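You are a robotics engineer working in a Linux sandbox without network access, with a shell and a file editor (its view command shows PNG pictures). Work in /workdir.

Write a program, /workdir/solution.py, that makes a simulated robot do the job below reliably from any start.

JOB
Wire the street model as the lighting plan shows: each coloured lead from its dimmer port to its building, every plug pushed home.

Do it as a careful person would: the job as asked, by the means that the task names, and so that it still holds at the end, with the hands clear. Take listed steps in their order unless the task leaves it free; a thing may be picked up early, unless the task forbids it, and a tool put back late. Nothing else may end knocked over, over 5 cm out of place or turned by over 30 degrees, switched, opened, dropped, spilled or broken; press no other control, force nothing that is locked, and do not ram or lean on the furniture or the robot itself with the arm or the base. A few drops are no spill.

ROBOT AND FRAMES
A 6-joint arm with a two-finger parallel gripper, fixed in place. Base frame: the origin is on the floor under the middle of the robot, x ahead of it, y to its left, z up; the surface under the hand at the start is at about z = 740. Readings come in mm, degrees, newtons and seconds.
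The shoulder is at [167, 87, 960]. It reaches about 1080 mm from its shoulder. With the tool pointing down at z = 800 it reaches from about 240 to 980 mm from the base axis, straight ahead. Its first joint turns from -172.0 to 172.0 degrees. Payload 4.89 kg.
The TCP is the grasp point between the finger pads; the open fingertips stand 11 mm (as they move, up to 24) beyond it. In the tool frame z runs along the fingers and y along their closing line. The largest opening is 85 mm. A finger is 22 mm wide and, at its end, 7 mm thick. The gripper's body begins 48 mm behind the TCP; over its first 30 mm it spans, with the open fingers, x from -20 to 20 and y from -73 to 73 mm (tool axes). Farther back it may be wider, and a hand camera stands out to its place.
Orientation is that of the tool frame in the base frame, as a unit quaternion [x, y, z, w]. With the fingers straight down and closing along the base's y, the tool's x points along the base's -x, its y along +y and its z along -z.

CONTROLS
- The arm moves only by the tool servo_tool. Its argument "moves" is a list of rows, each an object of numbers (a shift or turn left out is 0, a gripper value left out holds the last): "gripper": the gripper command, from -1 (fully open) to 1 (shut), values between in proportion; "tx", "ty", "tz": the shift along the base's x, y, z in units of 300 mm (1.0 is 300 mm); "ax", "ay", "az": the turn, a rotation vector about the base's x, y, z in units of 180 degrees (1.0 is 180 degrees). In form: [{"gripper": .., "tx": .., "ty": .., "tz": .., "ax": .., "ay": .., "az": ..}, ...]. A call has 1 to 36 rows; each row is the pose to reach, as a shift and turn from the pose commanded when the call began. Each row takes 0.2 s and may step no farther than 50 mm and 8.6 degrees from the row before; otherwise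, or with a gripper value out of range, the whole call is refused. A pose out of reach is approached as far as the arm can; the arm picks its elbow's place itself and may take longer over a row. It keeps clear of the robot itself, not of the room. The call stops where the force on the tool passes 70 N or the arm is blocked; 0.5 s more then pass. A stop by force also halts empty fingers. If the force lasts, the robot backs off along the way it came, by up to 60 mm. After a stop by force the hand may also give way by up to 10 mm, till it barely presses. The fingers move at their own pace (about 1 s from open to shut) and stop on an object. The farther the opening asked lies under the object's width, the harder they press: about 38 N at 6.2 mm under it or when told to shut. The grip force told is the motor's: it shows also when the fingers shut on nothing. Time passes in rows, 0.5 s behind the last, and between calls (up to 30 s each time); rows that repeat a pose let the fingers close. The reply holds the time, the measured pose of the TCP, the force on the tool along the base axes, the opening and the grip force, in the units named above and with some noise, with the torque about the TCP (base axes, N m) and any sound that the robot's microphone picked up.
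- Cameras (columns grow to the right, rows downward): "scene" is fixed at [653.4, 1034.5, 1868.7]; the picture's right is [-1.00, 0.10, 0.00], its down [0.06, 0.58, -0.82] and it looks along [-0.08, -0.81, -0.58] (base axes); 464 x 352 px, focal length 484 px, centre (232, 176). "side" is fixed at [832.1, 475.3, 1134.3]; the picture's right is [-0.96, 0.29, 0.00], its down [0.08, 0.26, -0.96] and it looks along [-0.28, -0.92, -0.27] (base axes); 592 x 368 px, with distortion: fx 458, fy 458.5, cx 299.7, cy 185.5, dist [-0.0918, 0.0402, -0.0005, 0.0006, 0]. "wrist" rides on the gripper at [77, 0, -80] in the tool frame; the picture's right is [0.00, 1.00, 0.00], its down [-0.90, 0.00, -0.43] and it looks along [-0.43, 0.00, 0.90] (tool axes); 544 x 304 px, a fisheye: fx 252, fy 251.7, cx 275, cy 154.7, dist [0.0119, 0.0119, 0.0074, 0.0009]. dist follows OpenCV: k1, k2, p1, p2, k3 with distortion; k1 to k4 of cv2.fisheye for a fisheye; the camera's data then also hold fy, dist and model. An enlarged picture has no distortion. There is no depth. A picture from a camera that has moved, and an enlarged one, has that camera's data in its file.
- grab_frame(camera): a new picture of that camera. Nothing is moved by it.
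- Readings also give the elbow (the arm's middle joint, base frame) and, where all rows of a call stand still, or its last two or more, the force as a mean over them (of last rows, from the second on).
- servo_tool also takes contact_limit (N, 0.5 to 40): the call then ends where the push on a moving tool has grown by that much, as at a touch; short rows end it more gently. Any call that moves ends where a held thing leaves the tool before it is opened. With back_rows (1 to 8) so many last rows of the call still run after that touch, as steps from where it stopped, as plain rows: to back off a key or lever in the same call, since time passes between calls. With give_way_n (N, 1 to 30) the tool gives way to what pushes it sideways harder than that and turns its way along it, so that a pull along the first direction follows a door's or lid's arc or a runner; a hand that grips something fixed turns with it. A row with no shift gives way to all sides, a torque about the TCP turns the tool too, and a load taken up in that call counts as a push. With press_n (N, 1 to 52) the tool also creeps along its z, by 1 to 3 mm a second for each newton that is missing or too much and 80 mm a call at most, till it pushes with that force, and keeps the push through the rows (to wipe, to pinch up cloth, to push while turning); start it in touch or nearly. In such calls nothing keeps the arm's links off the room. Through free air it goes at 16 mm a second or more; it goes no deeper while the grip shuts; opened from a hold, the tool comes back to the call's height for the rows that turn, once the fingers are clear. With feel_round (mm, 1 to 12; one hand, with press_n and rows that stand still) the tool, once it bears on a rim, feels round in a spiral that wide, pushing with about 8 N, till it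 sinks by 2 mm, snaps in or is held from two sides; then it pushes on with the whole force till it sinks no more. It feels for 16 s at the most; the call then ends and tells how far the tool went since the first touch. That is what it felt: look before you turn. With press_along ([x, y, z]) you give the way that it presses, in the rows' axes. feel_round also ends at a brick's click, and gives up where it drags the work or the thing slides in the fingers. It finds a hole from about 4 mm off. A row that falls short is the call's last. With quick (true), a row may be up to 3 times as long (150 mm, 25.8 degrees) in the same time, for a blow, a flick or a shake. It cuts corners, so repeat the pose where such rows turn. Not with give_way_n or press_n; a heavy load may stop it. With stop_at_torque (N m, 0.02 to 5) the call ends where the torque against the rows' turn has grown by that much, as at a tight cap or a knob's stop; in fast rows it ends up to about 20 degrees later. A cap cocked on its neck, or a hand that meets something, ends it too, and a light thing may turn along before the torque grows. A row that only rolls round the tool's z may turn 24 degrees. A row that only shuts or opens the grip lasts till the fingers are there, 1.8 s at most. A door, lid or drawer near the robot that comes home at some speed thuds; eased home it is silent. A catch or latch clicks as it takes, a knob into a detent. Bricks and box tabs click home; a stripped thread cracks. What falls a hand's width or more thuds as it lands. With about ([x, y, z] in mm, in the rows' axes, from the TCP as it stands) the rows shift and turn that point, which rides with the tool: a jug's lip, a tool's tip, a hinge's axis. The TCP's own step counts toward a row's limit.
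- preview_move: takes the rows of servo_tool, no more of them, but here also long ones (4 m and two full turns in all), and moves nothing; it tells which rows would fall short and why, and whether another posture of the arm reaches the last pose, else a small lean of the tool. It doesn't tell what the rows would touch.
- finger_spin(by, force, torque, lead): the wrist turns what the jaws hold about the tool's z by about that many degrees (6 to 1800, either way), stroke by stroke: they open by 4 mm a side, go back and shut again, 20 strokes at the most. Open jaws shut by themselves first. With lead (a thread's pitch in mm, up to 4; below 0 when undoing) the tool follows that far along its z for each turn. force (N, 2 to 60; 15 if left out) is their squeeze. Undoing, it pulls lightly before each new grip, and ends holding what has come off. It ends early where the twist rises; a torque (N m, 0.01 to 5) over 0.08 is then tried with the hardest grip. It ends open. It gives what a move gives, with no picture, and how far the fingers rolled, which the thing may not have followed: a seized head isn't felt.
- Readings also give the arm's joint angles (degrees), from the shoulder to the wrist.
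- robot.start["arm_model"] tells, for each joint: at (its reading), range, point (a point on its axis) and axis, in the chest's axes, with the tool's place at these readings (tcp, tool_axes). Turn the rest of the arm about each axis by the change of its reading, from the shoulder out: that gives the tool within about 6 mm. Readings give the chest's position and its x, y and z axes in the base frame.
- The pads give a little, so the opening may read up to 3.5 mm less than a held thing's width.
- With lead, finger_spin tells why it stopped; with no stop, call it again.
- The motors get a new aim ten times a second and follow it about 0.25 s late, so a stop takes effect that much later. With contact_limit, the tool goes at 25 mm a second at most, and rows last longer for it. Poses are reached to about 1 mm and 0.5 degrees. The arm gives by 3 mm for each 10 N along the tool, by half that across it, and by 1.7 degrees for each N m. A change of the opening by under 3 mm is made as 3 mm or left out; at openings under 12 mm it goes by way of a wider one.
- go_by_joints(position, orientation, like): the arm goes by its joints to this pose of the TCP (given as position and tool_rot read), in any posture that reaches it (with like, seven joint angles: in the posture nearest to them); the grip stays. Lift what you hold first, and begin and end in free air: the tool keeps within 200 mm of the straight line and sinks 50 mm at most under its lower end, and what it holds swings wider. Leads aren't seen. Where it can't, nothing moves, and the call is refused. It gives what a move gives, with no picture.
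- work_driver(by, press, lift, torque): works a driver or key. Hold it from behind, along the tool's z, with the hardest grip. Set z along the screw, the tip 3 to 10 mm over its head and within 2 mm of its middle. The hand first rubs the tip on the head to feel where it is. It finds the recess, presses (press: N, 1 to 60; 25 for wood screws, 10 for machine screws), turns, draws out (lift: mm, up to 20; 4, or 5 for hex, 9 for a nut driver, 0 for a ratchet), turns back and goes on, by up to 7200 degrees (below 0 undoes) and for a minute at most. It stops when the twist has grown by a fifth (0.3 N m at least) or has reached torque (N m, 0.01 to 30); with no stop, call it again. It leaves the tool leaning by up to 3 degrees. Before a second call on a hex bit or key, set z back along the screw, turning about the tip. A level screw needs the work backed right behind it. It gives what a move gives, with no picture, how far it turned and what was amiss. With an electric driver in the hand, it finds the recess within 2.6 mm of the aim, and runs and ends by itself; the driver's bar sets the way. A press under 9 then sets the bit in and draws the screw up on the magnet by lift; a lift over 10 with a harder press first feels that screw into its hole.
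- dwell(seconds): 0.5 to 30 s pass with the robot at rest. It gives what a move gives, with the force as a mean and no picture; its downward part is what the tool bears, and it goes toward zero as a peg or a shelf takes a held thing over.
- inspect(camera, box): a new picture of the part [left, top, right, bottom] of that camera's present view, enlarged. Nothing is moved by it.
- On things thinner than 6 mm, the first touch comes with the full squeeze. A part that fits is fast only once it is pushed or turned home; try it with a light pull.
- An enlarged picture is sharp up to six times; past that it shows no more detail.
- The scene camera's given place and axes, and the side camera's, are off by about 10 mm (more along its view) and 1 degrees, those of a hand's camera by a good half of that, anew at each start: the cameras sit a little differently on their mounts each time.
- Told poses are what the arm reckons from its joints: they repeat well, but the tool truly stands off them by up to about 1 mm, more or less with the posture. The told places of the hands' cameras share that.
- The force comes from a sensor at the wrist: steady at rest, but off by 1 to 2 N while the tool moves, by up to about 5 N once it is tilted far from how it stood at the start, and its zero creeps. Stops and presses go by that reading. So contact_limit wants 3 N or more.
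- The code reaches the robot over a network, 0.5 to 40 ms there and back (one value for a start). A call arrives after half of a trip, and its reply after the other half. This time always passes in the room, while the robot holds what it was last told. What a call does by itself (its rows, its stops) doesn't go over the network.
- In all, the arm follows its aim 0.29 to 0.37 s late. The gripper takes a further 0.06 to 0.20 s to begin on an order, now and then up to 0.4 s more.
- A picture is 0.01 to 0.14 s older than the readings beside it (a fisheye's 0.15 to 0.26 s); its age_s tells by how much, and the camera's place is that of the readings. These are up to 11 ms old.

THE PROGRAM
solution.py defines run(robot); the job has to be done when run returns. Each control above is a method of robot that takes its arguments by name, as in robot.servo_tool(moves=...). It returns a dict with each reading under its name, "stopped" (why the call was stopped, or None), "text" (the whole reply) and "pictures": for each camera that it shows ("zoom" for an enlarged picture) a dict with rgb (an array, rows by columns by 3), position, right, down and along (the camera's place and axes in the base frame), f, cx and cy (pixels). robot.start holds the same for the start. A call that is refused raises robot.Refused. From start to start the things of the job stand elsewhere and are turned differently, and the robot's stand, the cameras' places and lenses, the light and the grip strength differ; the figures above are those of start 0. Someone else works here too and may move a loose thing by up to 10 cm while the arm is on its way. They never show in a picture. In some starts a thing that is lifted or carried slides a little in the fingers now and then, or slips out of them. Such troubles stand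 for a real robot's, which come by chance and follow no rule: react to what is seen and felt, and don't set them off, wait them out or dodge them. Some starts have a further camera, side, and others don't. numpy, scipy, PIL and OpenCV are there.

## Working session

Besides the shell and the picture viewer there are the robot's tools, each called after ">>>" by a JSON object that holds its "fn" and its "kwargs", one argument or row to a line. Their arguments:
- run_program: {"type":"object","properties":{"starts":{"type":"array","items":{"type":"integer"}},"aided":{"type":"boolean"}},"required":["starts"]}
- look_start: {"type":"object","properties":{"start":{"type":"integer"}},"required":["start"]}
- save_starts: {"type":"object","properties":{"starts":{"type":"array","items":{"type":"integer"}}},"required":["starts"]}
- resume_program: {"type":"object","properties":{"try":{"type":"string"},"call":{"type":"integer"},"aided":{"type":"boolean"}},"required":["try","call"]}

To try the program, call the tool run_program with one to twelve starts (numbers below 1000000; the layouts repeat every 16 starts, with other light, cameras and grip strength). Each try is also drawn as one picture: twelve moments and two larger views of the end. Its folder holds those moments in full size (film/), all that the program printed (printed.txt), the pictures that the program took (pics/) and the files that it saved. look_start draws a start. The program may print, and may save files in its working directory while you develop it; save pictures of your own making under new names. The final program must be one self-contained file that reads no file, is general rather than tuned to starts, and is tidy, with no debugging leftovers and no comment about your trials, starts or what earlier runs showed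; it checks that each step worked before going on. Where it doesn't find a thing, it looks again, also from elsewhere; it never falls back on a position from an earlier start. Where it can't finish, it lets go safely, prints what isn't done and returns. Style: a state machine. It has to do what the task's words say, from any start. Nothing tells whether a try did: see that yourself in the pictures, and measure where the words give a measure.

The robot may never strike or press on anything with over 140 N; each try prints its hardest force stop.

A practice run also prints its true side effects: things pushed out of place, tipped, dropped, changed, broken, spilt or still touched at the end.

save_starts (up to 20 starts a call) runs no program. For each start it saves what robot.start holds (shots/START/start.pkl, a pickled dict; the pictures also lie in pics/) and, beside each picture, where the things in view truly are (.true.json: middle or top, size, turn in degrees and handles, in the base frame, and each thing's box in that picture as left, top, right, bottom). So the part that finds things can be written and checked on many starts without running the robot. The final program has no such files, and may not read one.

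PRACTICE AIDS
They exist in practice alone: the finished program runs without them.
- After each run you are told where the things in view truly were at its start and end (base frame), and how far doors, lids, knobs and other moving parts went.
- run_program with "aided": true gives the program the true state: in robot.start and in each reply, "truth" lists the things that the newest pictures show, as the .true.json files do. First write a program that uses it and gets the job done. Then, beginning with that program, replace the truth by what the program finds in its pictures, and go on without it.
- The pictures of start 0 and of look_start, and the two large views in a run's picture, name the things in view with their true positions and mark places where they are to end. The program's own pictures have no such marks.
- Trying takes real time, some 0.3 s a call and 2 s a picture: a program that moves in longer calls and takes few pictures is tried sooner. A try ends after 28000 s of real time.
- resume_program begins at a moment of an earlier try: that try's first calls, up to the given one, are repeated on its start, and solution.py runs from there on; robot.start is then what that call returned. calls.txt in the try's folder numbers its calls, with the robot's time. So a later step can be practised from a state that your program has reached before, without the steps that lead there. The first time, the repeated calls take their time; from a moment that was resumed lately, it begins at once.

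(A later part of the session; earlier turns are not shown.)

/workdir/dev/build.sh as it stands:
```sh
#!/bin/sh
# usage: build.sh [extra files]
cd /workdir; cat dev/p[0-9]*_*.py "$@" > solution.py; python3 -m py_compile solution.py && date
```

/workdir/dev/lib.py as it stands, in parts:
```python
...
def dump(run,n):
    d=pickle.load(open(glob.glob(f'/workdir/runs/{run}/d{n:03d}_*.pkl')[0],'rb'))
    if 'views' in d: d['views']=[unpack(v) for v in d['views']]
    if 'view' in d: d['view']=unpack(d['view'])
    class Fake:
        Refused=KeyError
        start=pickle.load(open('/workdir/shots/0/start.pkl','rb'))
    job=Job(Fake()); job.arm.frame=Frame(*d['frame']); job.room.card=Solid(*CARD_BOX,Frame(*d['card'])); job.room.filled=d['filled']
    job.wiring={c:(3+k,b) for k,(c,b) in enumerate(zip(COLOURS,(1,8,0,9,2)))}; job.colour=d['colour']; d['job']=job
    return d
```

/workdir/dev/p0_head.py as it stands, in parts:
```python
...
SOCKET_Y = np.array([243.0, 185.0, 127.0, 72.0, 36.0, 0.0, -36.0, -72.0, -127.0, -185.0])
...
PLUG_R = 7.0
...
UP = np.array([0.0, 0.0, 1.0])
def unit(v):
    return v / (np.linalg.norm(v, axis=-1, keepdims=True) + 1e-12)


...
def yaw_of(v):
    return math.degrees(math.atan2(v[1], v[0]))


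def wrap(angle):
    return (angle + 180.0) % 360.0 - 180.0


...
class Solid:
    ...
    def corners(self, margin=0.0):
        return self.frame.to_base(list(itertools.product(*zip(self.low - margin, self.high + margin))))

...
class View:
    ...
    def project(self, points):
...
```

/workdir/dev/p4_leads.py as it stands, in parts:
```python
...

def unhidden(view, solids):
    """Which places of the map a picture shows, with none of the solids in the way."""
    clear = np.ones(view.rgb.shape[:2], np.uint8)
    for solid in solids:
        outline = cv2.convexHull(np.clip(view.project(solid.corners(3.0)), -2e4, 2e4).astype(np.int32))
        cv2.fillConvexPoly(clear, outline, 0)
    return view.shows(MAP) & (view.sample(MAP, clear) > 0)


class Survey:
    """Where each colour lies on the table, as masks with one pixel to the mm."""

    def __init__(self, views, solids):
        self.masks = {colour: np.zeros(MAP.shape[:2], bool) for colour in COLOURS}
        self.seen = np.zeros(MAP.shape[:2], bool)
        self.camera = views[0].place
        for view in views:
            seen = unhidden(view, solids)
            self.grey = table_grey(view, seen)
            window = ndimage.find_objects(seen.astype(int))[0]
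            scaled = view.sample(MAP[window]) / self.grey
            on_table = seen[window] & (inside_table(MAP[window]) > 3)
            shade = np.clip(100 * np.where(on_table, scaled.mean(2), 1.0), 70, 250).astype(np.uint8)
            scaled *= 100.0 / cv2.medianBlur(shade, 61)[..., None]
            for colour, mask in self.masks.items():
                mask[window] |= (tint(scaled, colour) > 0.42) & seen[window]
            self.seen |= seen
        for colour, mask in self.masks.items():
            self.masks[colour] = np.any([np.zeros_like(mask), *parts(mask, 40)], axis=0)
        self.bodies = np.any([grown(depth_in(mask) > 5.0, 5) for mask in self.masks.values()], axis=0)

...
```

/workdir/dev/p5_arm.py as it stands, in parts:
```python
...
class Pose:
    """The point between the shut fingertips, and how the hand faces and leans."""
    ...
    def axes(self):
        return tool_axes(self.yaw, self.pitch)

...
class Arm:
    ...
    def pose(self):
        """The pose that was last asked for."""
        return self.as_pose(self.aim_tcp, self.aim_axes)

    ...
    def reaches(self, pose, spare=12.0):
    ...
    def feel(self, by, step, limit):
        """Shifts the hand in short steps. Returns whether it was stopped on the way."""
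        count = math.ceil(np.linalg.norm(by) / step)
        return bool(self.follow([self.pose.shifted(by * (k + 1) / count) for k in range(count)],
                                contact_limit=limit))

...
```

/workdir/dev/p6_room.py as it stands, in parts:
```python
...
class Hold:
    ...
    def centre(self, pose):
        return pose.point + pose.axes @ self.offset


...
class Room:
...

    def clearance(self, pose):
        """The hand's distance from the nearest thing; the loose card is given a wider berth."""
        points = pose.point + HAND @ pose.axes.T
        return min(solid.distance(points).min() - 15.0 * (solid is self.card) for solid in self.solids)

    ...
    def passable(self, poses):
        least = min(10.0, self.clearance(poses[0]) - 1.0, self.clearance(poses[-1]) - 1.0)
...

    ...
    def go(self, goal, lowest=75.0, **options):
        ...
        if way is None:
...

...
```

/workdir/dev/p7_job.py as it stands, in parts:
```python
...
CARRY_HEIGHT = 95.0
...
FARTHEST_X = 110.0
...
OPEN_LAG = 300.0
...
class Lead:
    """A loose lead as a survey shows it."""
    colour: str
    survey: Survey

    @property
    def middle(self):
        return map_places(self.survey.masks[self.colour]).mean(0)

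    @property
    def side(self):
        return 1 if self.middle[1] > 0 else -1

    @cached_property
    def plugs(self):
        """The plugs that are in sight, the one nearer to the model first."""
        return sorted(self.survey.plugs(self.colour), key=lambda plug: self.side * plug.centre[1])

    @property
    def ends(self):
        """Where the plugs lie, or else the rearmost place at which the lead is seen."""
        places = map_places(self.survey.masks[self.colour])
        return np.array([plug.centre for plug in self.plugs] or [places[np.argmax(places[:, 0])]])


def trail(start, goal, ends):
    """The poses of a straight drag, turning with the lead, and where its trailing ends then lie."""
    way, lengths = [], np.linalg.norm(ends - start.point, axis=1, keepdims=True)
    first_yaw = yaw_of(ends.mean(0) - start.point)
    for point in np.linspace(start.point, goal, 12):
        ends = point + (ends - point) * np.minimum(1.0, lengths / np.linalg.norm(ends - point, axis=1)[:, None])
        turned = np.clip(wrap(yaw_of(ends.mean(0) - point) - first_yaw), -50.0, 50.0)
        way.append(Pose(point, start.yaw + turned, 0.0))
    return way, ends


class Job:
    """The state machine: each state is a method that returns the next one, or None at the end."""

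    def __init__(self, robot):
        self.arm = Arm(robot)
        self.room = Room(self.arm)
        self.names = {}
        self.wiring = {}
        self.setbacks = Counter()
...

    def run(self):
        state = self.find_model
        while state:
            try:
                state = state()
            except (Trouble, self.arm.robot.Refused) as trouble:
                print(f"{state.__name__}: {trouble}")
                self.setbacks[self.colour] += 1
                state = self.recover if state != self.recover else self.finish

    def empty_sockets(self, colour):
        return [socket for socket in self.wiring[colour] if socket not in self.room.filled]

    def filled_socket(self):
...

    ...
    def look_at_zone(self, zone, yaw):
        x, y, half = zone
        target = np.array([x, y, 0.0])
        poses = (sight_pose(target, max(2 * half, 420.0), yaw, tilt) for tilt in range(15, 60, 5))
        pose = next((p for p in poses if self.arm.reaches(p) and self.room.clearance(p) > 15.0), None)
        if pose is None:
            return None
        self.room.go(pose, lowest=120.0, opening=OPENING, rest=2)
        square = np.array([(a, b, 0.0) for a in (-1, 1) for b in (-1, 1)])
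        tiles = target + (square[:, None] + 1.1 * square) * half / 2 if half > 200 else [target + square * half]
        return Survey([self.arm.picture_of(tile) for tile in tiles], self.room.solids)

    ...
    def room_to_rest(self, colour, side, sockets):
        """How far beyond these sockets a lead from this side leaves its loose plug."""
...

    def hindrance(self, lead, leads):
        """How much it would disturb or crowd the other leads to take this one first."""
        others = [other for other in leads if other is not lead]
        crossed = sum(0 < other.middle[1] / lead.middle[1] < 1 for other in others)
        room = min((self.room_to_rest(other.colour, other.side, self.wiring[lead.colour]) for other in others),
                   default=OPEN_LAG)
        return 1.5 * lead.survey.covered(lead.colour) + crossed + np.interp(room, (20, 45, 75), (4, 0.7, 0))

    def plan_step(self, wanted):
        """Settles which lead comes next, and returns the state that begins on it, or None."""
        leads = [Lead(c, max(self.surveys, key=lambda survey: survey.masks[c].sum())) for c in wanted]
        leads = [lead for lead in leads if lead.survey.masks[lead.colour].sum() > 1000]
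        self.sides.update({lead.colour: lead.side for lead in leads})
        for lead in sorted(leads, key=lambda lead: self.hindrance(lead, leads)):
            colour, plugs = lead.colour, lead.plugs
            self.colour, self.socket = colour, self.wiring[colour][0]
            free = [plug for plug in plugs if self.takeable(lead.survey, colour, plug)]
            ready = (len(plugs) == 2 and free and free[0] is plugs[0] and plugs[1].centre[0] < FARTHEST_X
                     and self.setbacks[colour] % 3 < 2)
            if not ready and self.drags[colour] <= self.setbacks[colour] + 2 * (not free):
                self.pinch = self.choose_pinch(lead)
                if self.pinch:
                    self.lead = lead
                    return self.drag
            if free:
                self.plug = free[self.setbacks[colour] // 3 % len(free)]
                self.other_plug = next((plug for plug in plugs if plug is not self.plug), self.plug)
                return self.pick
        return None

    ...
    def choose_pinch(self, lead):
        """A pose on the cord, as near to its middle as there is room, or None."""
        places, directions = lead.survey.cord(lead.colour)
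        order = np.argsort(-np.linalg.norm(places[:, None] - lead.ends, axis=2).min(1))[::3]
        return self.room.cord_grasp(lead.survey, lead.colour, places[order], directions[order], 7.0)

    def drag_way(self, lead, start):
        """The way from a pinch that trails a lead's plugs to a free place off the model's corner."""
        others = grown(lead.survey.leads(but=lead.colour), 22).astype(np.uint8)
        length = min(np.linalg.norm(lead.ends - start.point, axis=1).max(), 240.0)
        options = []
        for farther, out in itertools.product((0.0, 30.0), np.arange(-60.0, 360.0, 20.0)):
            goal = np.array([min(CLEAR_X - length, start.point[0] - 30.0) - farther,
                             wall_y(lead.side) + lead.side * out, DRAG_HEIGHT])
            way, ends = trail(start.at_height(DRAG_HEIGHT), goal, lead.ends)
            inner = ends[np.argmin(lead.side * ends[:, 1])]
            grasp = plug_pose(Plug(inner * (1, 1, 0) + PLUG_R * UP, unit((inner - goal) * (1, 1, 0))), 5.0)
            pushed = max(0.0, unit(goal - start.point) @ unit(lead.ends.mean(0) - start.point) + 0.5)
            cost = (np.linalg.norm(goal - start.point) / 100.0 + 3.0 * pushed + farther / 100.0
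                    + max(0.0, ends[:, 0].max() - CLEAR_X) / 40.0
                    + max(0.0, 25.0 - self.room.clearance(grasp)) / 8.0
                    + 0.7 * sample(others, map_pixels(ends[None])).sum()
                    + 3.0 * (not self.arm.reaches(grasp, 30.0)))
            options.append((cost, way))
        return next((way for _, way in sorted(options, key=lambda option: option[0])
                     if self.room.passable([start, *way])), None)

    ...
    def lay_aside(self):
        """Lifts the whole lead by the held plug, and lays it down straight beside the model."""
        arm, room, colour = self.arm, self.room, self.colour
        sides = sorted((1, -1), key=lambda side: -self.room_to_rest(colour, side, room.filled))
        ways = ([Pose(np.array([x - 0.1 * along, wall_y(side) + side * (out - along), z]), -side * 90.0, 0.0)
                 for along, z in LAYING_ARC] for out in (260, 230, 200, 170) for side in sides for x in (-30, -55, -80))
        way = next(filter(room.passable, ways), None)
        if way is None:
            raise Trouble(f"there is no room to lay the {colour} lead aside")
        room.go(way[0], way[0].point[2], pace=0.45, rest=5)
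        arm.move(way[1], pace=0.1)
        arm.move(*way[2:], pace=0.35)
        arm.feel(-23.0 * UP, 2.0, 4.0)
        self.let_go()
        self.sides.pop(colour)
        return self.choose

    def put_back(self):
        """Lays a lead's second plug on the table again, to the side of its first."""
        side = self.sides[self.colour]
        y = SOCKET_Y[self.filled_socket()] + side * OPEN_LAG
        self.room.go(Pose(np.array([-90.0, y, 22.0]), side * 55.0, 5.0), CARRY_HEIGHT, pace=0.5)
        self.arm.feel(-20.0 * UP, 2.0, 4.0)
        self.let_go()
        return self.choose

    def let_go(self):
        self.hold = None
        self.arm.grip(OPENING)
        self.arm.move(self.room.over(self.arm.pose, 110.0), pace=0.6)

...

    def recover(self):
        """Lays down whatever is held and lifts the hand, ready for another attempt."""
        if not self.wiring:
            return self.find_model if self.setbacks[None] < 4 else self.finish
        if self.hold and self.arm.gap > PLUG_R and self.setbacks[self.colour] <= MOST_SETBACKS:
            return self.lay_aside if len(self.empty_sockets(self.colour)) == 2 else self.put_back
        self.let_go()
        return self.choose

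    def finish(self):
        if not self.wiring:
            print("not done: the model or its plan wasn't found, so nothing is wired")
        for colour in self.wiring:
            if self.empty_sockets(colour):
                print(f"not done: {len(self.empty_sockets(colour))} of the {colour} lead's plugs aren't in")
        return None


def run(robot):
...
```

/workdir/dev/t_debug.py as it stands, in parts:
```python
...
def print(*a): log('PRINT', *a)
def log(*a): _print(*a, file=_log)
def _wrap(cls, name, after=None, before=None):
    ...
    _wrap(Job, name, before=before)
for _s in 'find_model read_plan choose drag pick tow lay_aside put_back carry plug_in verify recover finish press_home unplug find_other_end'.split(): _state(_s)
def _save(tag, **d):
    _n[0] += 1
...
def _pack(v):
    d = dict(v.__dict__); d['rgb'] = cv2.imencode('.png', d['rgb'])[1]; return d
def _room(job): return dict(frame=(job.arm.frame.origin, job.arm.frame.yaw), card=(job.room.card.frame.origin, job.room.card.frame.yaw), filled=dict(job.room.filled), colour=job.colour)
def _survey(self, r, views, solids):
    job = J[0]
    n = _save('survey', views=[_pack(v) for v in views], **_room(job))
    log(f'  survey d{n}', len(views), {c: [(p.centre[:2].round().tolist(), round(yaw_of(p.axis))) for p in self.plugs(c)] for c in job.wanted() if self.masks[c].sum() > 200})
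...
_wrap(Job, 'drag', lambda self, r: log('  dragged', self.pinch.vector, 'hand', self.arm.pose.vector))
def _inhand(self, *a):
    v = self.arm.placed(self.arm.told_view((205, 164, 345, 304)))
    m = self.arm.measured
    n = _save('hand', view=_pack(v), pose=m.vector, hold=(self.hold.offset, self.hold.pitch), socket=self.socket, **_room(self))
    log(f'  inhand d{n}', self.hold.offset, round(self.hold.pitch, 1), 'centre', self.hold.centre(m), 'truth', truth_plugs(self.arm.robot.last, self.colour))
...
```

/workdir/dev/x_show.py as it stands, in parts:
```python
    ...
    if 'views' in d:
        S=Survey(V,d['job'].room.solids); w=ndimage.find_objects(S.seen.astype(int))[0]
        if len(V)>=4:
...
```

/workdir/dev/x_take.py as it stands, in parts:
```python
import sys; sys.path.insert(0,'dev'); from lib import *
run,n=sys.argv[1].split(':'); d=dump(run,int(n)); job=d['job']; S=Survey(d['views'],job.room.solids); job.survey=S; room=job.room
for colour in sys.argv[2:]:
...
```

View /workdir/v/a.png

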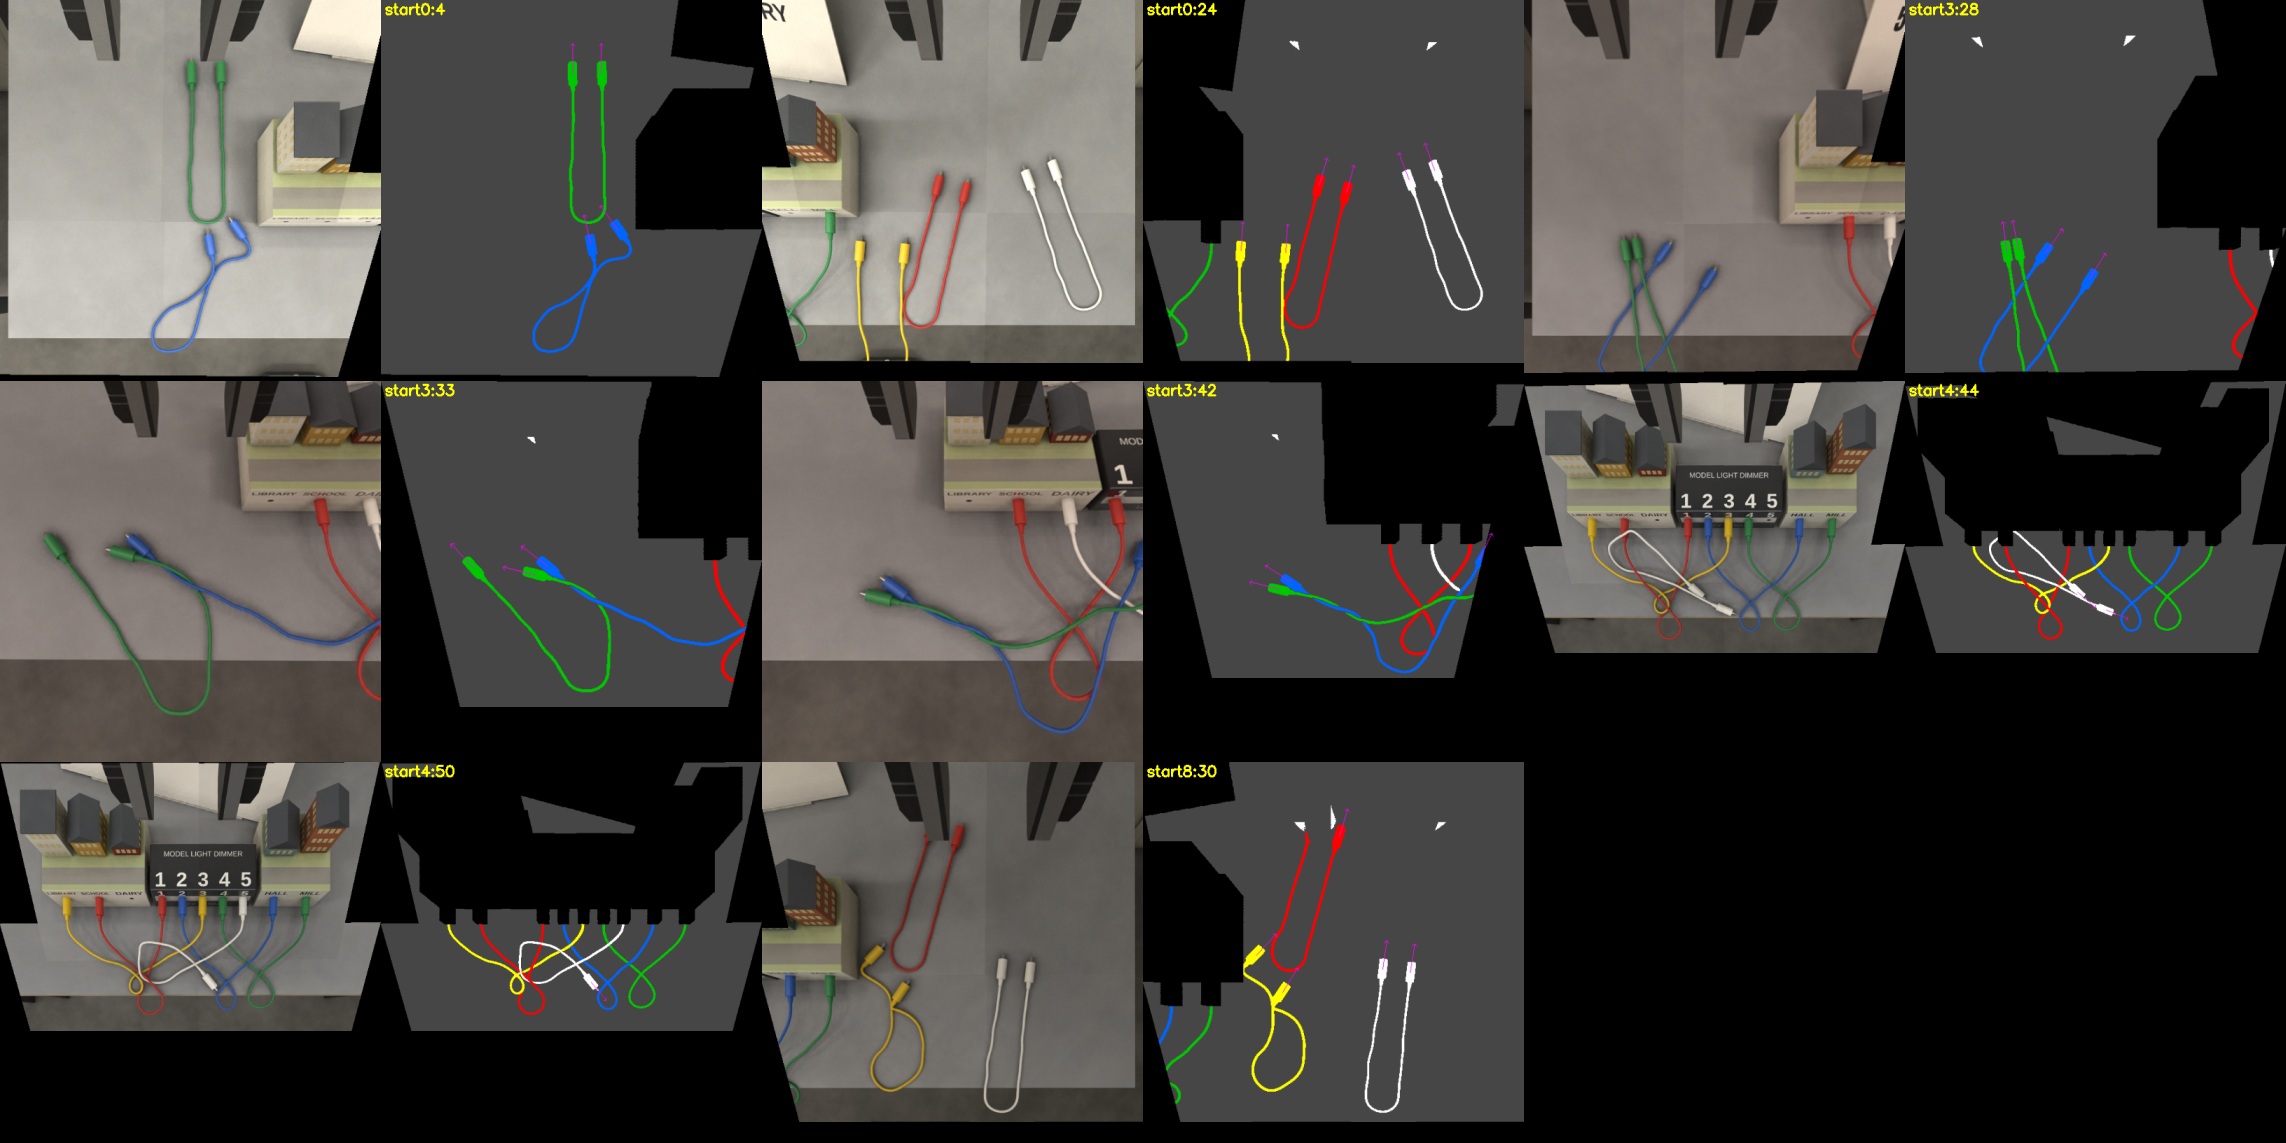

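```bash
cd /workdir && python3 - <<'E'
p='dev/p7_job.py'; s=open(p).read()
def between(a,b,new):
    global s
    i=s.index(a); j=s.index(b,i); s=s[:i]+new+s[j:]
def rep(a,b):
    global s
    assert a in s, a
    s=s.replace(a,b)
between("def trail(start","class Job:",'''def trail(start, goal, ends):
    """The poses of a straight drag, where the lead's ends then lie, and how slack it got on the way.

    The hand turns as the lead does.
    """
    way, slack, first = [], 0.0, ends - start.point
    lengths = np.linalg.norm(first, axis=1)
    for point in np.linspace(start.point, goal, 12):
        distances = np.linalg.norm(ends - point, axis=1)
        slack = max(slack, np.mean(lengths - distances))
        ends = point + (ends - point) * np.minimum(1.0, lengths / distances)[:, None]
        turned = np.mean([wrap(yaw_of(end - point) - yaw_of(was)) for end, was in zip(ends, first)])
        way.append(Pose(point, start.yaw + np.clip(turned, -50.0, 50.0), 0.0))
    return way, ends, slack


''')
rep("way, ends = trail(","way, ends, slack = trail(")
rep("            pushed = max(0.0, unit(goal - start.point) @ unit(lead.ends.mean(0) - start.point) + 0.5)\n","")
rep("/ 100.0 + 3.0 * pushed + farther / 100.0","/ 100.0 + slack / 15.0 + farther / 100.0")
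rep("max(0.0, 25.0 - self.room.clearance(grasp)) / 8.0","max(0.0, 42.0 - self.room.clearance(grasp)) / 12.0")
rep("return 1.5 * lead.survey.covered","return 6.0 * lead.survey.covered")
between("            ready = (len(plugs) == 2","                self.pinch = self.choose_pinch",'''            inner_free = len(plugs) == 2 and free and free[0] is plugs[0]
            ready = inner_free and all(p.centre[0] < FARTHEST_X and p.axis[0] > 0.3 for p in plugs)
            if not ready and self.drags[colour] < (1 if inner_free else 2 if free else 4):
''')
rep("self.plug = free[self.setbacks[colour] // 3 % len(free)]","self.plug = free[self.setbacks[colour] // 4 % len(free)]")
rep('''        order = np.argsort(-np.linalg.norm(places[:, None] - lead.ends, axis=2).min(1))[::3]
''','''        distances = np.linalg.norm(places[:, None] - lead.ends, axis=2)
        order = np.argsort(0.4 * distances[:, 0] - 1.4 * distances.min(1))[::3]
''')
rep("        way = next(filter(room.passable, ways), None)\n","        way = next((way for way in ways if arm.reaches(way[0]) and room.passable(way)), None)\n")
rep("        self.sides.pop(colour)\n","        del self.sides[colour], self.drags[colour]\n")
between("    def put_back(self","    def let_go",'''    def put_back(self):
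        """Lays a lead's second plug on the table again, to the side of its first."""
        side = self.sides[self.colour] = self.roomy_sides()[0]
        y = SOCKET_Y[self.filled_socket()] + side * OPEN_LAG
        self.room.go(Pose(np.array([-90.0, y, 25.0]), side * 55.0, 5.0), CARRY_HEIGHT, pace=0.5)
        return self.set_down

    def set_down(self):
        self.arm.feel((2.0 - self.arm.pose.point[2]) * UP, 2.0, 4.0)
        self.let_go()
        return self.choose

''')
rep('''        arm.feel(-23.0 * UP, 2.0, 4.0)
        self.let_go()
        del self.sides[colour], self.drags[colour]
        return self.choose
''','''        del self.sides[colour], self.drags[colour]
        return self.set_down
''')
rep("        sides = sorted((1, -1), key=lambda side: -self.room_to_rest(colour, side, room.filled))\n","")
rep("for out in (260, 230, 200, 170) for side in sides for x in (-30, -55, -80))","for out in (260, 230, 200, 170)\n                for side in self.roomy_sides() for x in (-30, -55, -80))")
rep('''    def hindrance(self''','''    def roomy_sides(self):
        """Both sides, first the one that has more room for the present lead's loose plug."""
        return sorted((1, -1), key=lambda side: -self.room_to_rest(self.colour, side, self.room.filled))

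    def hindrance(self''')
between("    def run(self):","    def empty_sockets",'''    def run(self):
        state = self.find_model
        while state:
            try:
                state = state()
            except (Trouble, self.arm.robot.Refused) as trouble:
                print(f"{state.__name__}: {trouble}")
                self.setbacks[self.colour] += 1
                state = self.after_trouble(state)

''')
between("    def recover(self):","    def finish",'''    def after_trouble(self, failed):
        """The state that lays down whatever is held, ready for another attempt."""
        if not self.wiring:
            return self.find_model if self.setbacks[None] < 4 else self.finish
        if failed == self.withdraw:
            return self.finish
        if not self.hold or self.arm.gap < PLUG_R or failed == self.set_down:
            return self.withdraw
        if failed in (self.lay_aside, self.put_back):
            return self.set_down
        return self.lay_aside if len(self.empty_sockets(self.colour)) == 2 else self.put_back

    def withdraw(self):
        self.let_go()
        return self.choose

''')
open(p,'w').write(s)
p='dev/t_debug.py'; s=open(p).read()
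s=s.replace("verify recover finish","verify withdraw set_down finish")
s=s.replace("def _inhand","_wrap(Job, 'hindrance', lambda self, r, lead, leads: log('  hindrance', lead.colour, round(float(r), 1)))\ndef _inhand")
open(p,'w').write(s)
E
dev/build.sh dev/t_debug.py; python3 dev/x_plan.py 0 1 2 5 6 7 8 9 10 11 12 13 14 15 | sed 's/lanes.*//'; grep -E "survey d(1|2) " runs/021_start[34]/log.txt | cut -c1-50;  python3 dev/x_show.py 4 021_start3:1 021_start3:2 021_start4:1 021_start4:2
```

```text
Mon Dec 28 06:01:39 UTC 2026
0  cov:g blue:drag[ -8 316]->[-181  412] green:drag[  6 345]->[-241  412] yellow:drag[ -66 -208]->[-238 -315] red:pick white:pick (2s) 
1  cov: blue:drag[-150  280]->[-268  352] green:drag[-99 429]->[-243  432] yellow:drag[-144 -125]->[-251 -355] white:pick red:drag[  29 -494]->[-233 -495] (2s) 
2  cov: blue:drag[-115  417]->[-239  432] green:drag[ 10 424]->[-241  432] yellow:drag[ -44 -278]->[-240 -355] red:pick white:pick (2s) 
5  cov: blue:drag[-94 279]->[-242  432] green:drag[-11 404]->[-242  412] yellow:drag[ -86 -225]->[-242 -295] red:drag[  27 -368]->[-242 -295] white:drag[ -80 -500]->[-240 -295] (3s) 
6  cov:w blue:drag[-76 288]->[-238  432] green:pick yellow:drag[ -85 -293]->[-273 -295] red:pick white:drag[ -28 -378]->[-240 -375] (2s) 
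7  cov:b red:drag[ -11 -396]->[-242 -415] green:drag[-50 323]->[-241  392] blue:drag[ 19 359]->[-245  412] yellow:drag[ -60 -215]->[-240 -375] white:drag[ -98 -531]->[-240 -535] (2s) 
8  cov:rg blue:drag[-121  364]->[-239  432] green:drag[  3 399]->[-246  432] yellow:drag[  85 -304]->[-144 -355] red:drag[  17 -282]->[-242 -335] white:pick (2s) 
9  cov:y blue:drag[ -7 298]->[-271  372] green:drag[-104  421]->[-242  432] red:pick yellow:drag[-111 -286]->[-238 -375] white:drag[ -18 -420]->[-241 -415] (2s) 
10  cov: red:drag[  65 -350]->[-232 -435] blue:drag[-150  342]->[-264  372] green:drag[-88 396]->[-243  392] yellow:drag[-146 -349]->[-239 -375] white:drag[ -50 -543]->[-240 -475] (2s) 
11  cov: blue:drag[-99 257]->[-238  432] green:drag[-53 490]->[-242  492] yellow:drag[-113 -273]->[-268 -255] red:drag[ -10 -338]->[-241 -295] white:pick (3s) 
12  cov:w blue:drag[-50 305]->[-271  372] green:pick yellow:drag[-107 -198]->[-238 -375] red:drag[  42 -353]->[-243 -355] white:drag[  14 -469]->[-241 -475] (2s) 
13  cov:byw red:drag[  25 -313]->[-233 -315] green:pick blue:drag[-47 411]->[-239  432] yellow:drag[ -29 -420]->[-224 -355] white:pick (2s) 
14  cov:y blue:drag[-150  328]->[-237  432] green:drag[-22 398]->[-241  412] yellow:drag[-103 -360]->[-239 -315] red:pick white:drag[ -57 -422]->[-241 -295] (3s) 
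15  cov:ry blue:drag[-148  402]->[-238  432] green:pick yellow:drag[-107 -336]->[-247 -355] red:pick white:pick (2s) 
runs/021_start3/log.txt:  survey d1 4 {'red': [([2
runs/021_start3/log.txt:  survey d2 4 {'blue': [([
runs/021_start4/log.txt:  survey d1 4 {'red': [([2
runs/021_start4/log.txt:  survey d2 4 {'blue': [([
```

View /workdir/v/a.png

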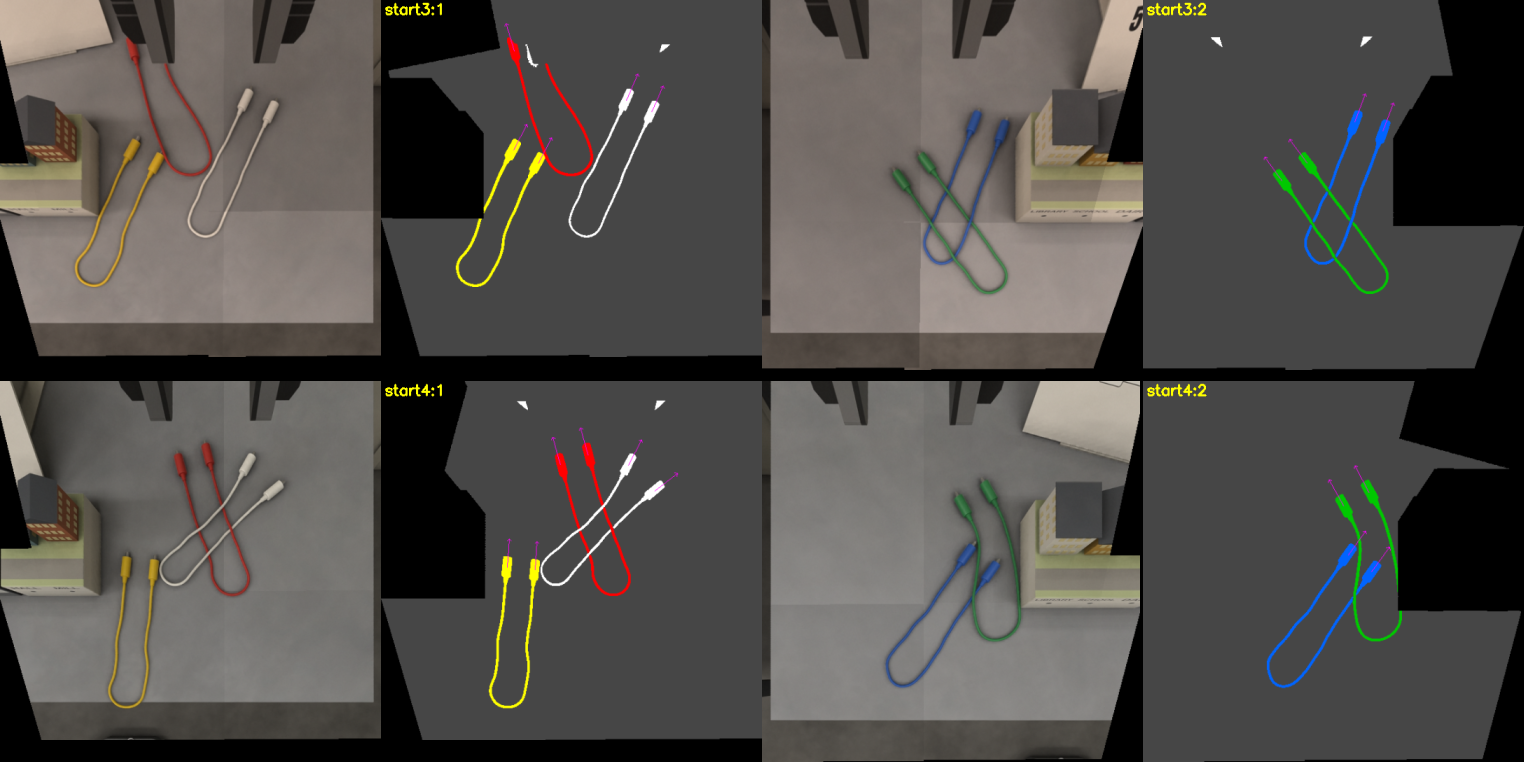

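```bash
cd /workdir && python3 - <<'E'
def edit(p,*pairs):
    s=open(p).read()
    for a,b in pairs:
        assert a in s,(p,a)
        s=s.replace(a,b)
    open(p,'w').write(s)
edit('dev/p4_leads.py',
('''def unhidden(view, solids):
    """Which places of the map a picture shows, with none of the solids in the way."""''','''def unhidden(view, screens):
    """Which places of the map a picture shows, with none of the screens (their corners) in the way."""'''),
("    for solid in solids:\n        outline = cv2.convexHull(np.clip(view.project(solid.corners(3.0)), -2e4, 2e4).astype(np.int32))",
 "    for corners in screens:\n        outline = cv2.convexHull(np.clip(view.project(corners), -2e4, 2e4).astype(np.int32))"),
("def __init__(self, views, solids):","def __init__(self, views, screens):"),("seen = unhidden(view, solids)","seen = unhidden(view, screens)"))
edit('dev/p6_room.py',
('''    def clearance(self, pose):''','''    @property
    def screens(self):
        """The corners of all that may hide the table from the camera: the solids and both fingers."""
        pose = self.arm.measured
        finger = np.array([(x * width, self.arm.gap / 2 + y, -h) for x in (-1, 1)
                           for h, width, thickness in ((-2, 13, 10), (48, 20, 36)) for y in (-2, thickness)])
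        return [*(solid.corners(3.0) for solid in self.solids),
                *(pose.point + (finger * (1, side, 1)) @ pose.axes.T for side in (-1, 1))]

    def clearance(self, pose):'''))
s=open('dev/p7_job.py').read().replace("self.room.solids","self.room.screens"); open('dev/p7_job.py','w').write(s)
edit('dev/t_debug.py',("n = _save('survey', views=[_pack(v) for v in views], **_room(job))","n = _save('survey', views=[_pack(v) for v in views], screens=solids, **_room(job))"))
edit('dev/lib.py',("    return d\ndef bgr","    return d\ndef bgr"),("job.colour=d['colour']; d['job']=job","job.colour=d['colour']; d['job']=job\n    d.setdefault('screens',[s.corners(3.0) for s in job.room.solids])"))
edit('dev/x_show.py',("Survey(V,d['job'].room.solids)","Survey(V,d['screens'])"))
edit('dev/x_take.py',("Survey(d['views'],job.room.solids)","Survey(d['views'],d['screens'])"))
E
dev/build.sh dev/t_debug.py; du -sh runs; df -h /workdir | tail -1
```

```text
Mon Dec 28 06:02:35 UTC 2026
2.7G	runs
/dev/vda        252G  4.2G   77G   6% /
```

>>> {"fn": "run_program", "kwargs": {
  "starts": [0,3,4,9,10,11,12,13],
  "aided": true
}}

```text
start 0: the program ran to its end; ended at 740 s after 409 calls; force stops 0; side effects: none; picture: runs/022_start0/film.png
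truly, at the start (base frame, mm): red model lead middle [199.0, -564.0, 743.0]; red plug middle [282.0, -662.0, 747.0], turned -149.0 degrees; red plug middle [245.0, -685.0, 747.0], turned -149.0 degrees; blue model lead middle [748.0, -223.0, 744.0]; blue plug middle [803.0, -291.0, 747.0], turned -105.0 degrees; blue plug middle [791.0, -334.0, 747.0], turned -105.0 degrees; yellow model lead middle [328.0, -574.0, 743.0]; yellow plug middle [404.0, -681.0, 747.0], turned -158.0 degrees; yellow plug middle [363.0, -697.0, 747.0], turned -158.0 degrees; green model lead middle [804.0, -213.0, 743.0]; green plug middle [911.0, -285.0, 747.0], turned -134.0 degrees; green plug middle [881.0, -317.0, 747.0], turned -134.0 degrees; white model lead middle [64.0, -735.0, 743.0]; white plug middle [189.0, -768.0, 747.0], turned -115.0 degrees; white plug middle [170.0, -808.0, 747.0], turned -115.0 degrees
truly, at the end (base frame, mm): red model lead middle [488.0, -205.0, 754.0]; red plug middle [528.0, -327.0, 778.0], turned -135.0 degrees; red plug middle [608.0, -247.0, 778.0], turned -135.0 degrees; blue model lead middle [395.0, -338.0, 758.0]; blue plug middle [387.0, -468.0, 778.0], turned -135.0 degrees; blue plug middle [503.0, -353.0, 778.0], turned -135.0 degrees; yellow model lead middle [495.0, -226.0, 768.0]; yellow plug middle [477.0, -378.0, 778.0], turned -135.0 degrees; yellow plug middle [649.0, -206.0, 778.0], turned -135.0 degrees; green model lead middle [337.0, -409.0, 757.0]; green plug middle [452.0, -403.0, 778.0], turned -135.0 degrees; green plug middle [346.0, -509.0, 778.0], turned -134.0 degrees; white model lead middle [426.0, -287.0, 759.0]; white plug middle [426.0, -429.0, 778.0], turned -135.0 degrees; white plug middle [567.0,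 -288.0, 778.0], turned -135.0 degrees; lighting plan middle [718.0, -621.0, 872.0], turned -143.0 degrees
filled 10 {} cpu 40

start 3: the program ran to its end; ended at 1250 s after 998 calls; force stops 0; side effects: none; picture: runs/022_start3/film.png
truly, at the start (base frame, mm): red model lead middle [428.0, -800.0, 745.0]; red plug middle [553.0, -834.0, 747.0], turned -120.0 degrees; blue model lead middle [831.0, -221.0, 744.0]; blue plug middle [903.0, -327.0, 747.0], turned -156.0 degrees; blue plug middle [863.0, -347.0, 747.0], turned -155.0 degrees; yellow model lead middle [378.0, -608.0, 743.0]; yellow plug middle [442.0, -721.0, 747.0], turned -164.0 degrees; yellow plug middle [400.0, -733.0, 747.0], turned -164.0 degrees; green model lead middle [789.0, -190.0, 744.0]; green plug middle [919.0, -188.0, 747.0], turned -100.0 degrees; green plug middle [910.0, -233.0, 747.0], turned -98.0 degrees; white model lead middle [308.0, -790.0, 743.0]; white plug middle [372.0, -902.0, 747.0], turned -160.0 degrees; white plug middle [330.0, -917.0, 747.0], turned -160.0 degrees
truly, at the end (base frame, mm): red model lead middle [535.0, -309.0, 763.0]; red plug middle [599.0, -398.0, 778.0], turned -135.0 degrees; red plug middle [679.0, -318.0, 778.0], turned -135.0 degrees; blue model lead middle [481.0, -384.0, 764.0]; blue plug middle [458.0, -538.0, 777.0], turned -136.0 degrees; blue plug middle [573.0, -423.0, 778.0], turned -135.0 degrees; yellow model lead middle [552.0, -316.0, 763.0]; yellow plug middle [548.0, -449.0, 778.0], turned -135.0 degrees; yellow plug middle [720.0, -277.0, 778.0], turned -135.0 degrees; green model lead middle [476.0, -292.0, 618.0]; green plug middle [474.0, -285.0, 391.0], turned 7.0 degrees; green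 plug middle [576.0, -324.0, 752.0], turned -75.0 degrees; white model lead middle [502.0, -360.0, 758.0]; white plug middle [497.0, -500.0, 778.0], turned -135.0 degrees; white plug middle [638.0, -359.0, 778.0], turned -135.0 degrees; lighting plan middle [778.0, -697.0, 872.0], turned -124.0 degrees
filled 8 {'green': 12} cpu 136

start 4: the program ran to its end; ended at 731 s after 425 calls; force stops 0; side effects: none; picture: runs/022_start4/film.png
truly, at the start (base frame, mm): red model lead middle [269.0, -737.0, 744.0]; red plug middle [391.0, -775.0, 747.0], turned -121.0 degrees; red plug middle [372.0, -817.0, 747.0], turned -121.0 degrees; blue model lead middle [750.0, -72.0, 743.0]; blue plug middle [794.0, -193.0, 747.0], turned -170.0 degrees; blue plug middle [750.0, -201.0, 747.0], turned -170.0 degrees; yellow model lead middle [241.0, -515.0, 743.0]; yellow plug middle [338.0, -601.0, 747.0], turned -141.0 degrees; yellow plug middle [304.0, -628.0, 747.0], turned -141.0 degrees; green model lead middle [736.0, -199.0, 744.0]; green plug middle [848.0, -241.0, 747.0], turned -106.0 degrees; green plug middle [836.0, -284.0, 747.0], turned -106.0 degrees; white model lead middle [282.0, -724.0, 745.0]; white plug middle [316.0, -850.0, 747.0], turned -164.0 degrees; white plug middle [259.0, -851.0, 747.0], turned 174.0 degrees
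truly, at the end (base frame, mm): red model lead middle [471.0, -212.0, 766.0]; red plug middle [528.0, -327.0, 778.0], turned -135.0 degrees; red plug middle [608.0, -247.0, 778.0], turned 46.0 degrees; blue model lead middle [373.0, -332.0, 758.0]; blue plug middle [387.0, -468.0, 778.0], turned -136.0 degrees; blue plug middle [502.0, -353.0, 778.0], turned -134.0 degrees; yellow model lead middle [500.0, -227.0, 758.0]; yellow plug middle [477.0, -378.0, 778.0], turned -136.0 degrees; yellow plug middle [649.0, -206.0, 778.0], turned -134.0 degrees; green model lead middle [323.0, -383.0, 756.0]; green plug middle [346.0, -509.0, 777.0], turned -136.0 degrees; green plug middle [451.0, -404.0, 777.0], turned -135.0 degrees; white model lead middle [437.0, -285.0, 765.0]; white plug middle [567.0, -288.0, 778.0], turned 45.0 degrees; white plug middle [426.0, -429.0, 778.0], turned 44.0 degrees; lighting plan middle [729.0, -569.0, 872.0], turned -150.0 degrees
filled 10 {'red': 1} cpu 42

start 9: the program ran to its end; ended at 737 s after 414 calls; force stops 0; side effects: street blue lead a on the floor; street blue lead b on the floor; picture: runs/022_start9/film.png
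truly, at the start (base frame, mm): red model lead middle [385.0, -545.0, 744.0]; red plug middle [473.0, -641.0, 747.0], turned -141.0 degrees; red plug middle [436.0, -662.0, 747.0], turned -147.0 degrees; blue model lead middle [938.0, -199.0, 743.0]; blue plug middle [1050.0, -240.0, 747.0], turned -103.0 degrees; blue plug middle [1040.0, -283.0, 747.0], turned -103.0 degrees; yellow model lead middle [449.0, -543.0, 743.0]; yellow plug middle [561.0, -609.0, 747.0], turned -128.0 degrees; yellow plug middle [531.0, -640.0, 747.0], turned -134.0 degrees; green model lead middle [955.0, -49.0, 743.0]; green plug middle [1064.0, -119.0, 747.0], turned -133.0 degrees; green plug middle [1034.0, -152.0, 747.0], turned -133.0 degrees; white model lead middle [413.0, -712.0, 743.0]; white plug middle [510.0, -796.0, 747.0], turned -141.0 degrees; white plug middle [476.0, -824.0, 747.0], turned -141.0 degrees
truly, at the end (base frame, mm): red model lead middle [659.0, -176.0, 755.0]; red plug middle [705.0, -292.0, 778.0], turned -135.0 degrees; red plug middle [785.0, -212.0, 778.0], turned -135.0 degrees; blue model lead middle [251.0, -361.0, 3.0]; yellow model lead middle [673.0, -191.0, 767.0]; yellow plug middle [654.0, -342.0, 778.0], turned -136.0 degrees; yellow plug middle [825.0, -171.0, 777.0], turned -134.0 degrees; green model lead middle [507.0, -336.0, 756.0]; green plug middle [523.0, -473.0, 778.0], turned -136.0 degrees; green plug middle [628.0, -368.0, 778.0], turned -134.0 degrees; white model lead middle [603.0, -253.0, 760.0]; white plug middle [603.0, -393.0, 778.0], turned -135.0 degrees; white plug middle [744.0, -253.0, 779.0], turned -136.0 degrees; lighting plan middle [807.0, -666.0, 872.0], turned -146.0 degrees
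filled 8 {'blue': 13} cpu 43

start 10: the program ran to its end; ended at 706 s after 392 calls; force stops 0; side effects: none; picture: runs/022_start10/film.png
truly, at the start (base frame, mm): red model lead middle [487.0, -656.0, 743.0]; red plug middle [602.0, -702.0, 747.0], turned -161.0 degrees; blue model lead middle [779.0, -78.0, 743.0]; blue plug middle [879.0, -159.0, 747.0], turned -136.0 degrees; blue plug middle [850.0, -185.0, 747.0], turned -139.0 degrees; yellow model lead middle [327.0, -542.0, 743.0]; yellow plug middle [450.0, -580.0, 747.0], turned -117.0 degrees; yellow plug middle [430.0, -620.0, 747.0], turned -117.0 degrees; green model lead middle [887.0, -70.0, 743.0]; green plug middle [999.0, -136.0, 747.0], turned -126.0 degrees; green plug middle [972.0, -164.0, 747.0], turned -128.0 degrees; white model lead middle [264.0, -736.0, 743.0]; white plug middle [389.0, -766.0, 747.0], turned -113.0 degrees; white plug middle [372.0, -807.0, 747.0], turned -113.0 degrees
truly, at the end (base frame, mm): red model lead middle [596.0, -169.0, 755.0]; red plug middle [634.0, -292.0, 778.0], turned -135.0 degrees; red plug middle [713.0, -211.0, 778.0], turned -135.0 degrees; blue model lead middle [471.0, -311.0, 758.0]; blue plug middle [493.0, -432.0, 778.0], turned -136.0 degrees; blue plug middle [608.0, -317.0, 778.0], turned -134.0 degrees; yellow model lead middle [607.0, -196.0, 761.0]; yellow plug middle [583.0, -342.0, 778.0], turned -136.0 degrees; yellow plug middle [755.0, -171.0, 778.0], turned -135.0 degrees; green model lead middle [435.0, -334.0, 757.0]; green plug middle [452.0, -473.0, 778.0], turned -136.0 degrees; green plug middle [558.0, -368.0, 778.0], turned -135.0 degrees; white model lead middle [532.0, -253.0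, 760.0]; white plug middle [532.0, -394.0, 778.0], turned -135.0 degrees; white plug middle [673.0, -253.0, 778.0], turned -135.0 degrees; lighting plan middle [866.0, -553.0, 872.0], turned -119.0 degrees
filled 10 {} cpu 37

start 11: the program ran to its end; ended at 658 s after 368 calls; force stops 0; side effects: none; picture: runs/022_start11/film.png
truly, at the start (base frame, mm): red model lead middle [308.0, -688.0, 743.0]; red plug middle [414.0, -762.0, 747.0], turned -134.0 degrees; red plug middle [383.0, -794.0, 747.0], turned -135.0 degrees; blue model lead middle [680.0, -179.0, 743.0]; blue plug middle [794.0, -213.0, 747.0], turned -100.0 degrees; blue plug middle [786.0, -256.0, 747.0], turned -100.0 degrees; yellow model lead middle [275.0, -573.0, 743.0]; yellow plug middle [377.0, -653.0, 747.0], turned -138.0 degrees; yellow plug middle [348.0, -679.0, 747.0], turned -134.0 degrees; green model lead middle [857.0, -78.0, 743.0]; green plug middle [951.0, -166.0, 747.0], turned -143.0 degrees; green plug middle [916.0, -193.0, 747.0], turned -143.0 degrees; white model lead middle [90.0, -664.0, 743.0]; white plug middle [186.0, -751.0, 747.0], turned -142.0 degrees; white plug middle [151.0, -778.0, 747.0], turned -142.0 degrees; lighting plan middle [801.0, -555.0, 872.0], turned -126.0 degrees
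truly, at the end (base frame, mm): red model lead middle [480.0, -214.0, 757.0]; red plug middle [528.0, -327.0, 778.0], turned -135.0 degrees; red plug middle [608.0, -247.0, 778.0], turned -135.0 degrees; blue model lead middle [368.0, -344.0, 756.0]; blue plug middle [387.0, -468.0, 778.0], turned -136.0 degrees; blue plug middle [502.0, -353.0, 778.0], turned -134.0 degrees; yellow model lead middle [500.0, -229.0, 760.0]; yellow plug middle [477.0, -378.0, 778.0], turned -136.0 degrees; yellow plug middle [649.0, -206.0, 778.0], turned -135.0 degrees; green model lead middle [332.0, -368.0, 757.0]; green plug middle [346.0, -509.0, 778.0], turned -136.0 degrees; green plug middle [451.0, -403.0, 778.0], turned -135.0 degrees; white model lead middle [425.0, -287.0, 760.0]; white plug middle [426.0, -429.0, 778.0], turned -135.0 degrees; white plug middle [566.0, -287.0, 778.0], turned -135.0 degrees; lighting plan middle [801.0, -555.0, 872.0], turned -126.0 degrees
filled 10 {} cpu 35

start 12: the program ran to its end; ended at 632 s after 362 calls; force stops 0; side effects: none; picture: runs/022_start12/film.png
truly, at the start (base frame, mm): red model lead middle [456.0, -750.0, 744.0]; red plug middle [581.0, -789.0, 747.0], turned -124.0 degrees; red plug middle [557.0, -825.0, 747.0], turned -124.0 degrees; blue model lead middle [838.0, -239.0, 743.0]; blue plug middle [930.0, -311.0, 747.0], turned -119.0 degrees; blue plug middle [909.0, -349.0, 747.0], turned -119.0 degrees; yellow model lead middle [413.0, -575.0, 743.0]; yellow plug middle [490.0, -680.0, 747.0], turned -158.0 degrees; yellow plug middle [450.0, -696.0, 747.0], turned -158.0 degrees; green model lead middle [835.0, -108.0, 743.0]; green plug middle [955.0, -154.0, 747.0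], turned -121.0 degrees; green plug middle [933.0, -192.0, 747.0], turned -121.0 degrees; white model lead middle [365.0, -782.0, 743.0]; white plug middle [494.0, -780.0, 747.0], turned -99.0 degrees; white plug middle [487.0, -824.0, 747.0], turned -99.0 degrees
truly, at the end (base frame, mm): red model lead middle [589.0, -246.0, 757.0]; red plug middle [634.0, -362.0, 778.0], turned -135.0 degrees; red plug middle [714.0, -282.0, 778.0], turned -135.0 degrees; blue model lead middle [484.0, -374.0, 755.0]; blue plug middle [494.0, -503.0, 778.0], turned -136.0 degrees; blue plug middle [609.0, -388.0, 778.0], turned -135.0 degrees; yellow model lead middle [607.0, -266.0, 761.0]; yellow plug middle [583.0, -413.0, 778.0], turned -135.0 degrees; yellow plug middle [755.0, -242.0, 778.0], turned -134.0 degrees; green model lead middle [429.0, -413.0, 756.0]; green plug middle [453.0, -544.0, 778.0], turned -136.0 degrees; green plug middle [558.0, -439.0, 778.0], turned -134.0 degrees; white model lead middle [532.0, -323.0, 760.0]; white plug middle [532.0, -464.0, 778.0], turned -135.0 degrees; white plug middle [673.0, -323.0, 778.0], turned -135.0 degrees; lighting plan middle [889.0, -596.0, 872.0], turned -133.0 degrees
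filled 10 {} cpu 33

start 13: the program ran to its end; ended at 752 s after 426 calls; force stops 0; side effects: none; picture: runs/022_start13/film.png
truly, at the start (base frame, mm): red model lead middle [368.0, -666.0, 748.0]; red plug middle [459.0, -757.0, 747.0], turned -148.0 degrees; red plug middle [421.0, -780.0, 747.0], turned -148.0 degrees; blue model lead middle [806.0, -118.0, 743.0]; blue plug middle [860.0, -235.0, 747.0], turned -165.0 degrees; yellow model lead middle [275.0, -668.0, 743.0]; yellow plug middle [404.0, -666.0, 747.0], turned -99.0 degrees; yellow plug middle [397.0, -710.0, 747.0], turned -99.0 degrees; green model lead middle [792.0, -17.0, 744.0]; green plug middle [900.0, -89.0, 747.0], turned -134.0 degrees; green plug middle [869.0, -120.0, 747.0], turned -134.0 degrees; white model lead middle [204.0, -613.0, 744.0]; white plug middle [275.0, -721.0, 747.0], turned -155.0 degrees; white plug middle [235.0, -739.0, 747.0], turned -156.0 degrees
truly, at the end (base frame, mm): red model lead middle [524.0, -180.0, 755.0]; red plug middle [564.0, -291.0, 778.0], turned -137.0 degrees; red plug middle [643.0, -212.0, 778.0], turned -134.0 degrees; blue model lead middle [408.0, -300.0, 757.0]; blue plug middle [423.0, -432.0, 778.0], turned -136.0 degrees; blue plug middle [538.0, -317.0, 778.0], turned -135.0 degrees; yellow model lead middle [525.0, -197.0, 762.0]; yellow plug middle [513.0, -343.0, 778.0], turned -135.0 degrees; yellow plug middle [684.0, -171.0, 778.0], turned -134.0 degrees; green model lead middle [368.0, -331.0, 756.0]; green plug middle [382.0, -473.0, 778.0], turned -136.0 degrees; green plug middle [487.0, -368.0, 778.0], turned -135.0 degrees; white model lead middle [423.0, -211.0, 701.0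]; white plug middle [449.0, -177.0, 522.0], turned -120.0 degrees; white plug middle [318.0, -310.0, 690.0], turned -123.0 degrees; lighting plan middle [715.0, -589.0, 872.0], turned -131.0 degrees
filled 8 {'red': 1, 'white': 12} cpu 44
```

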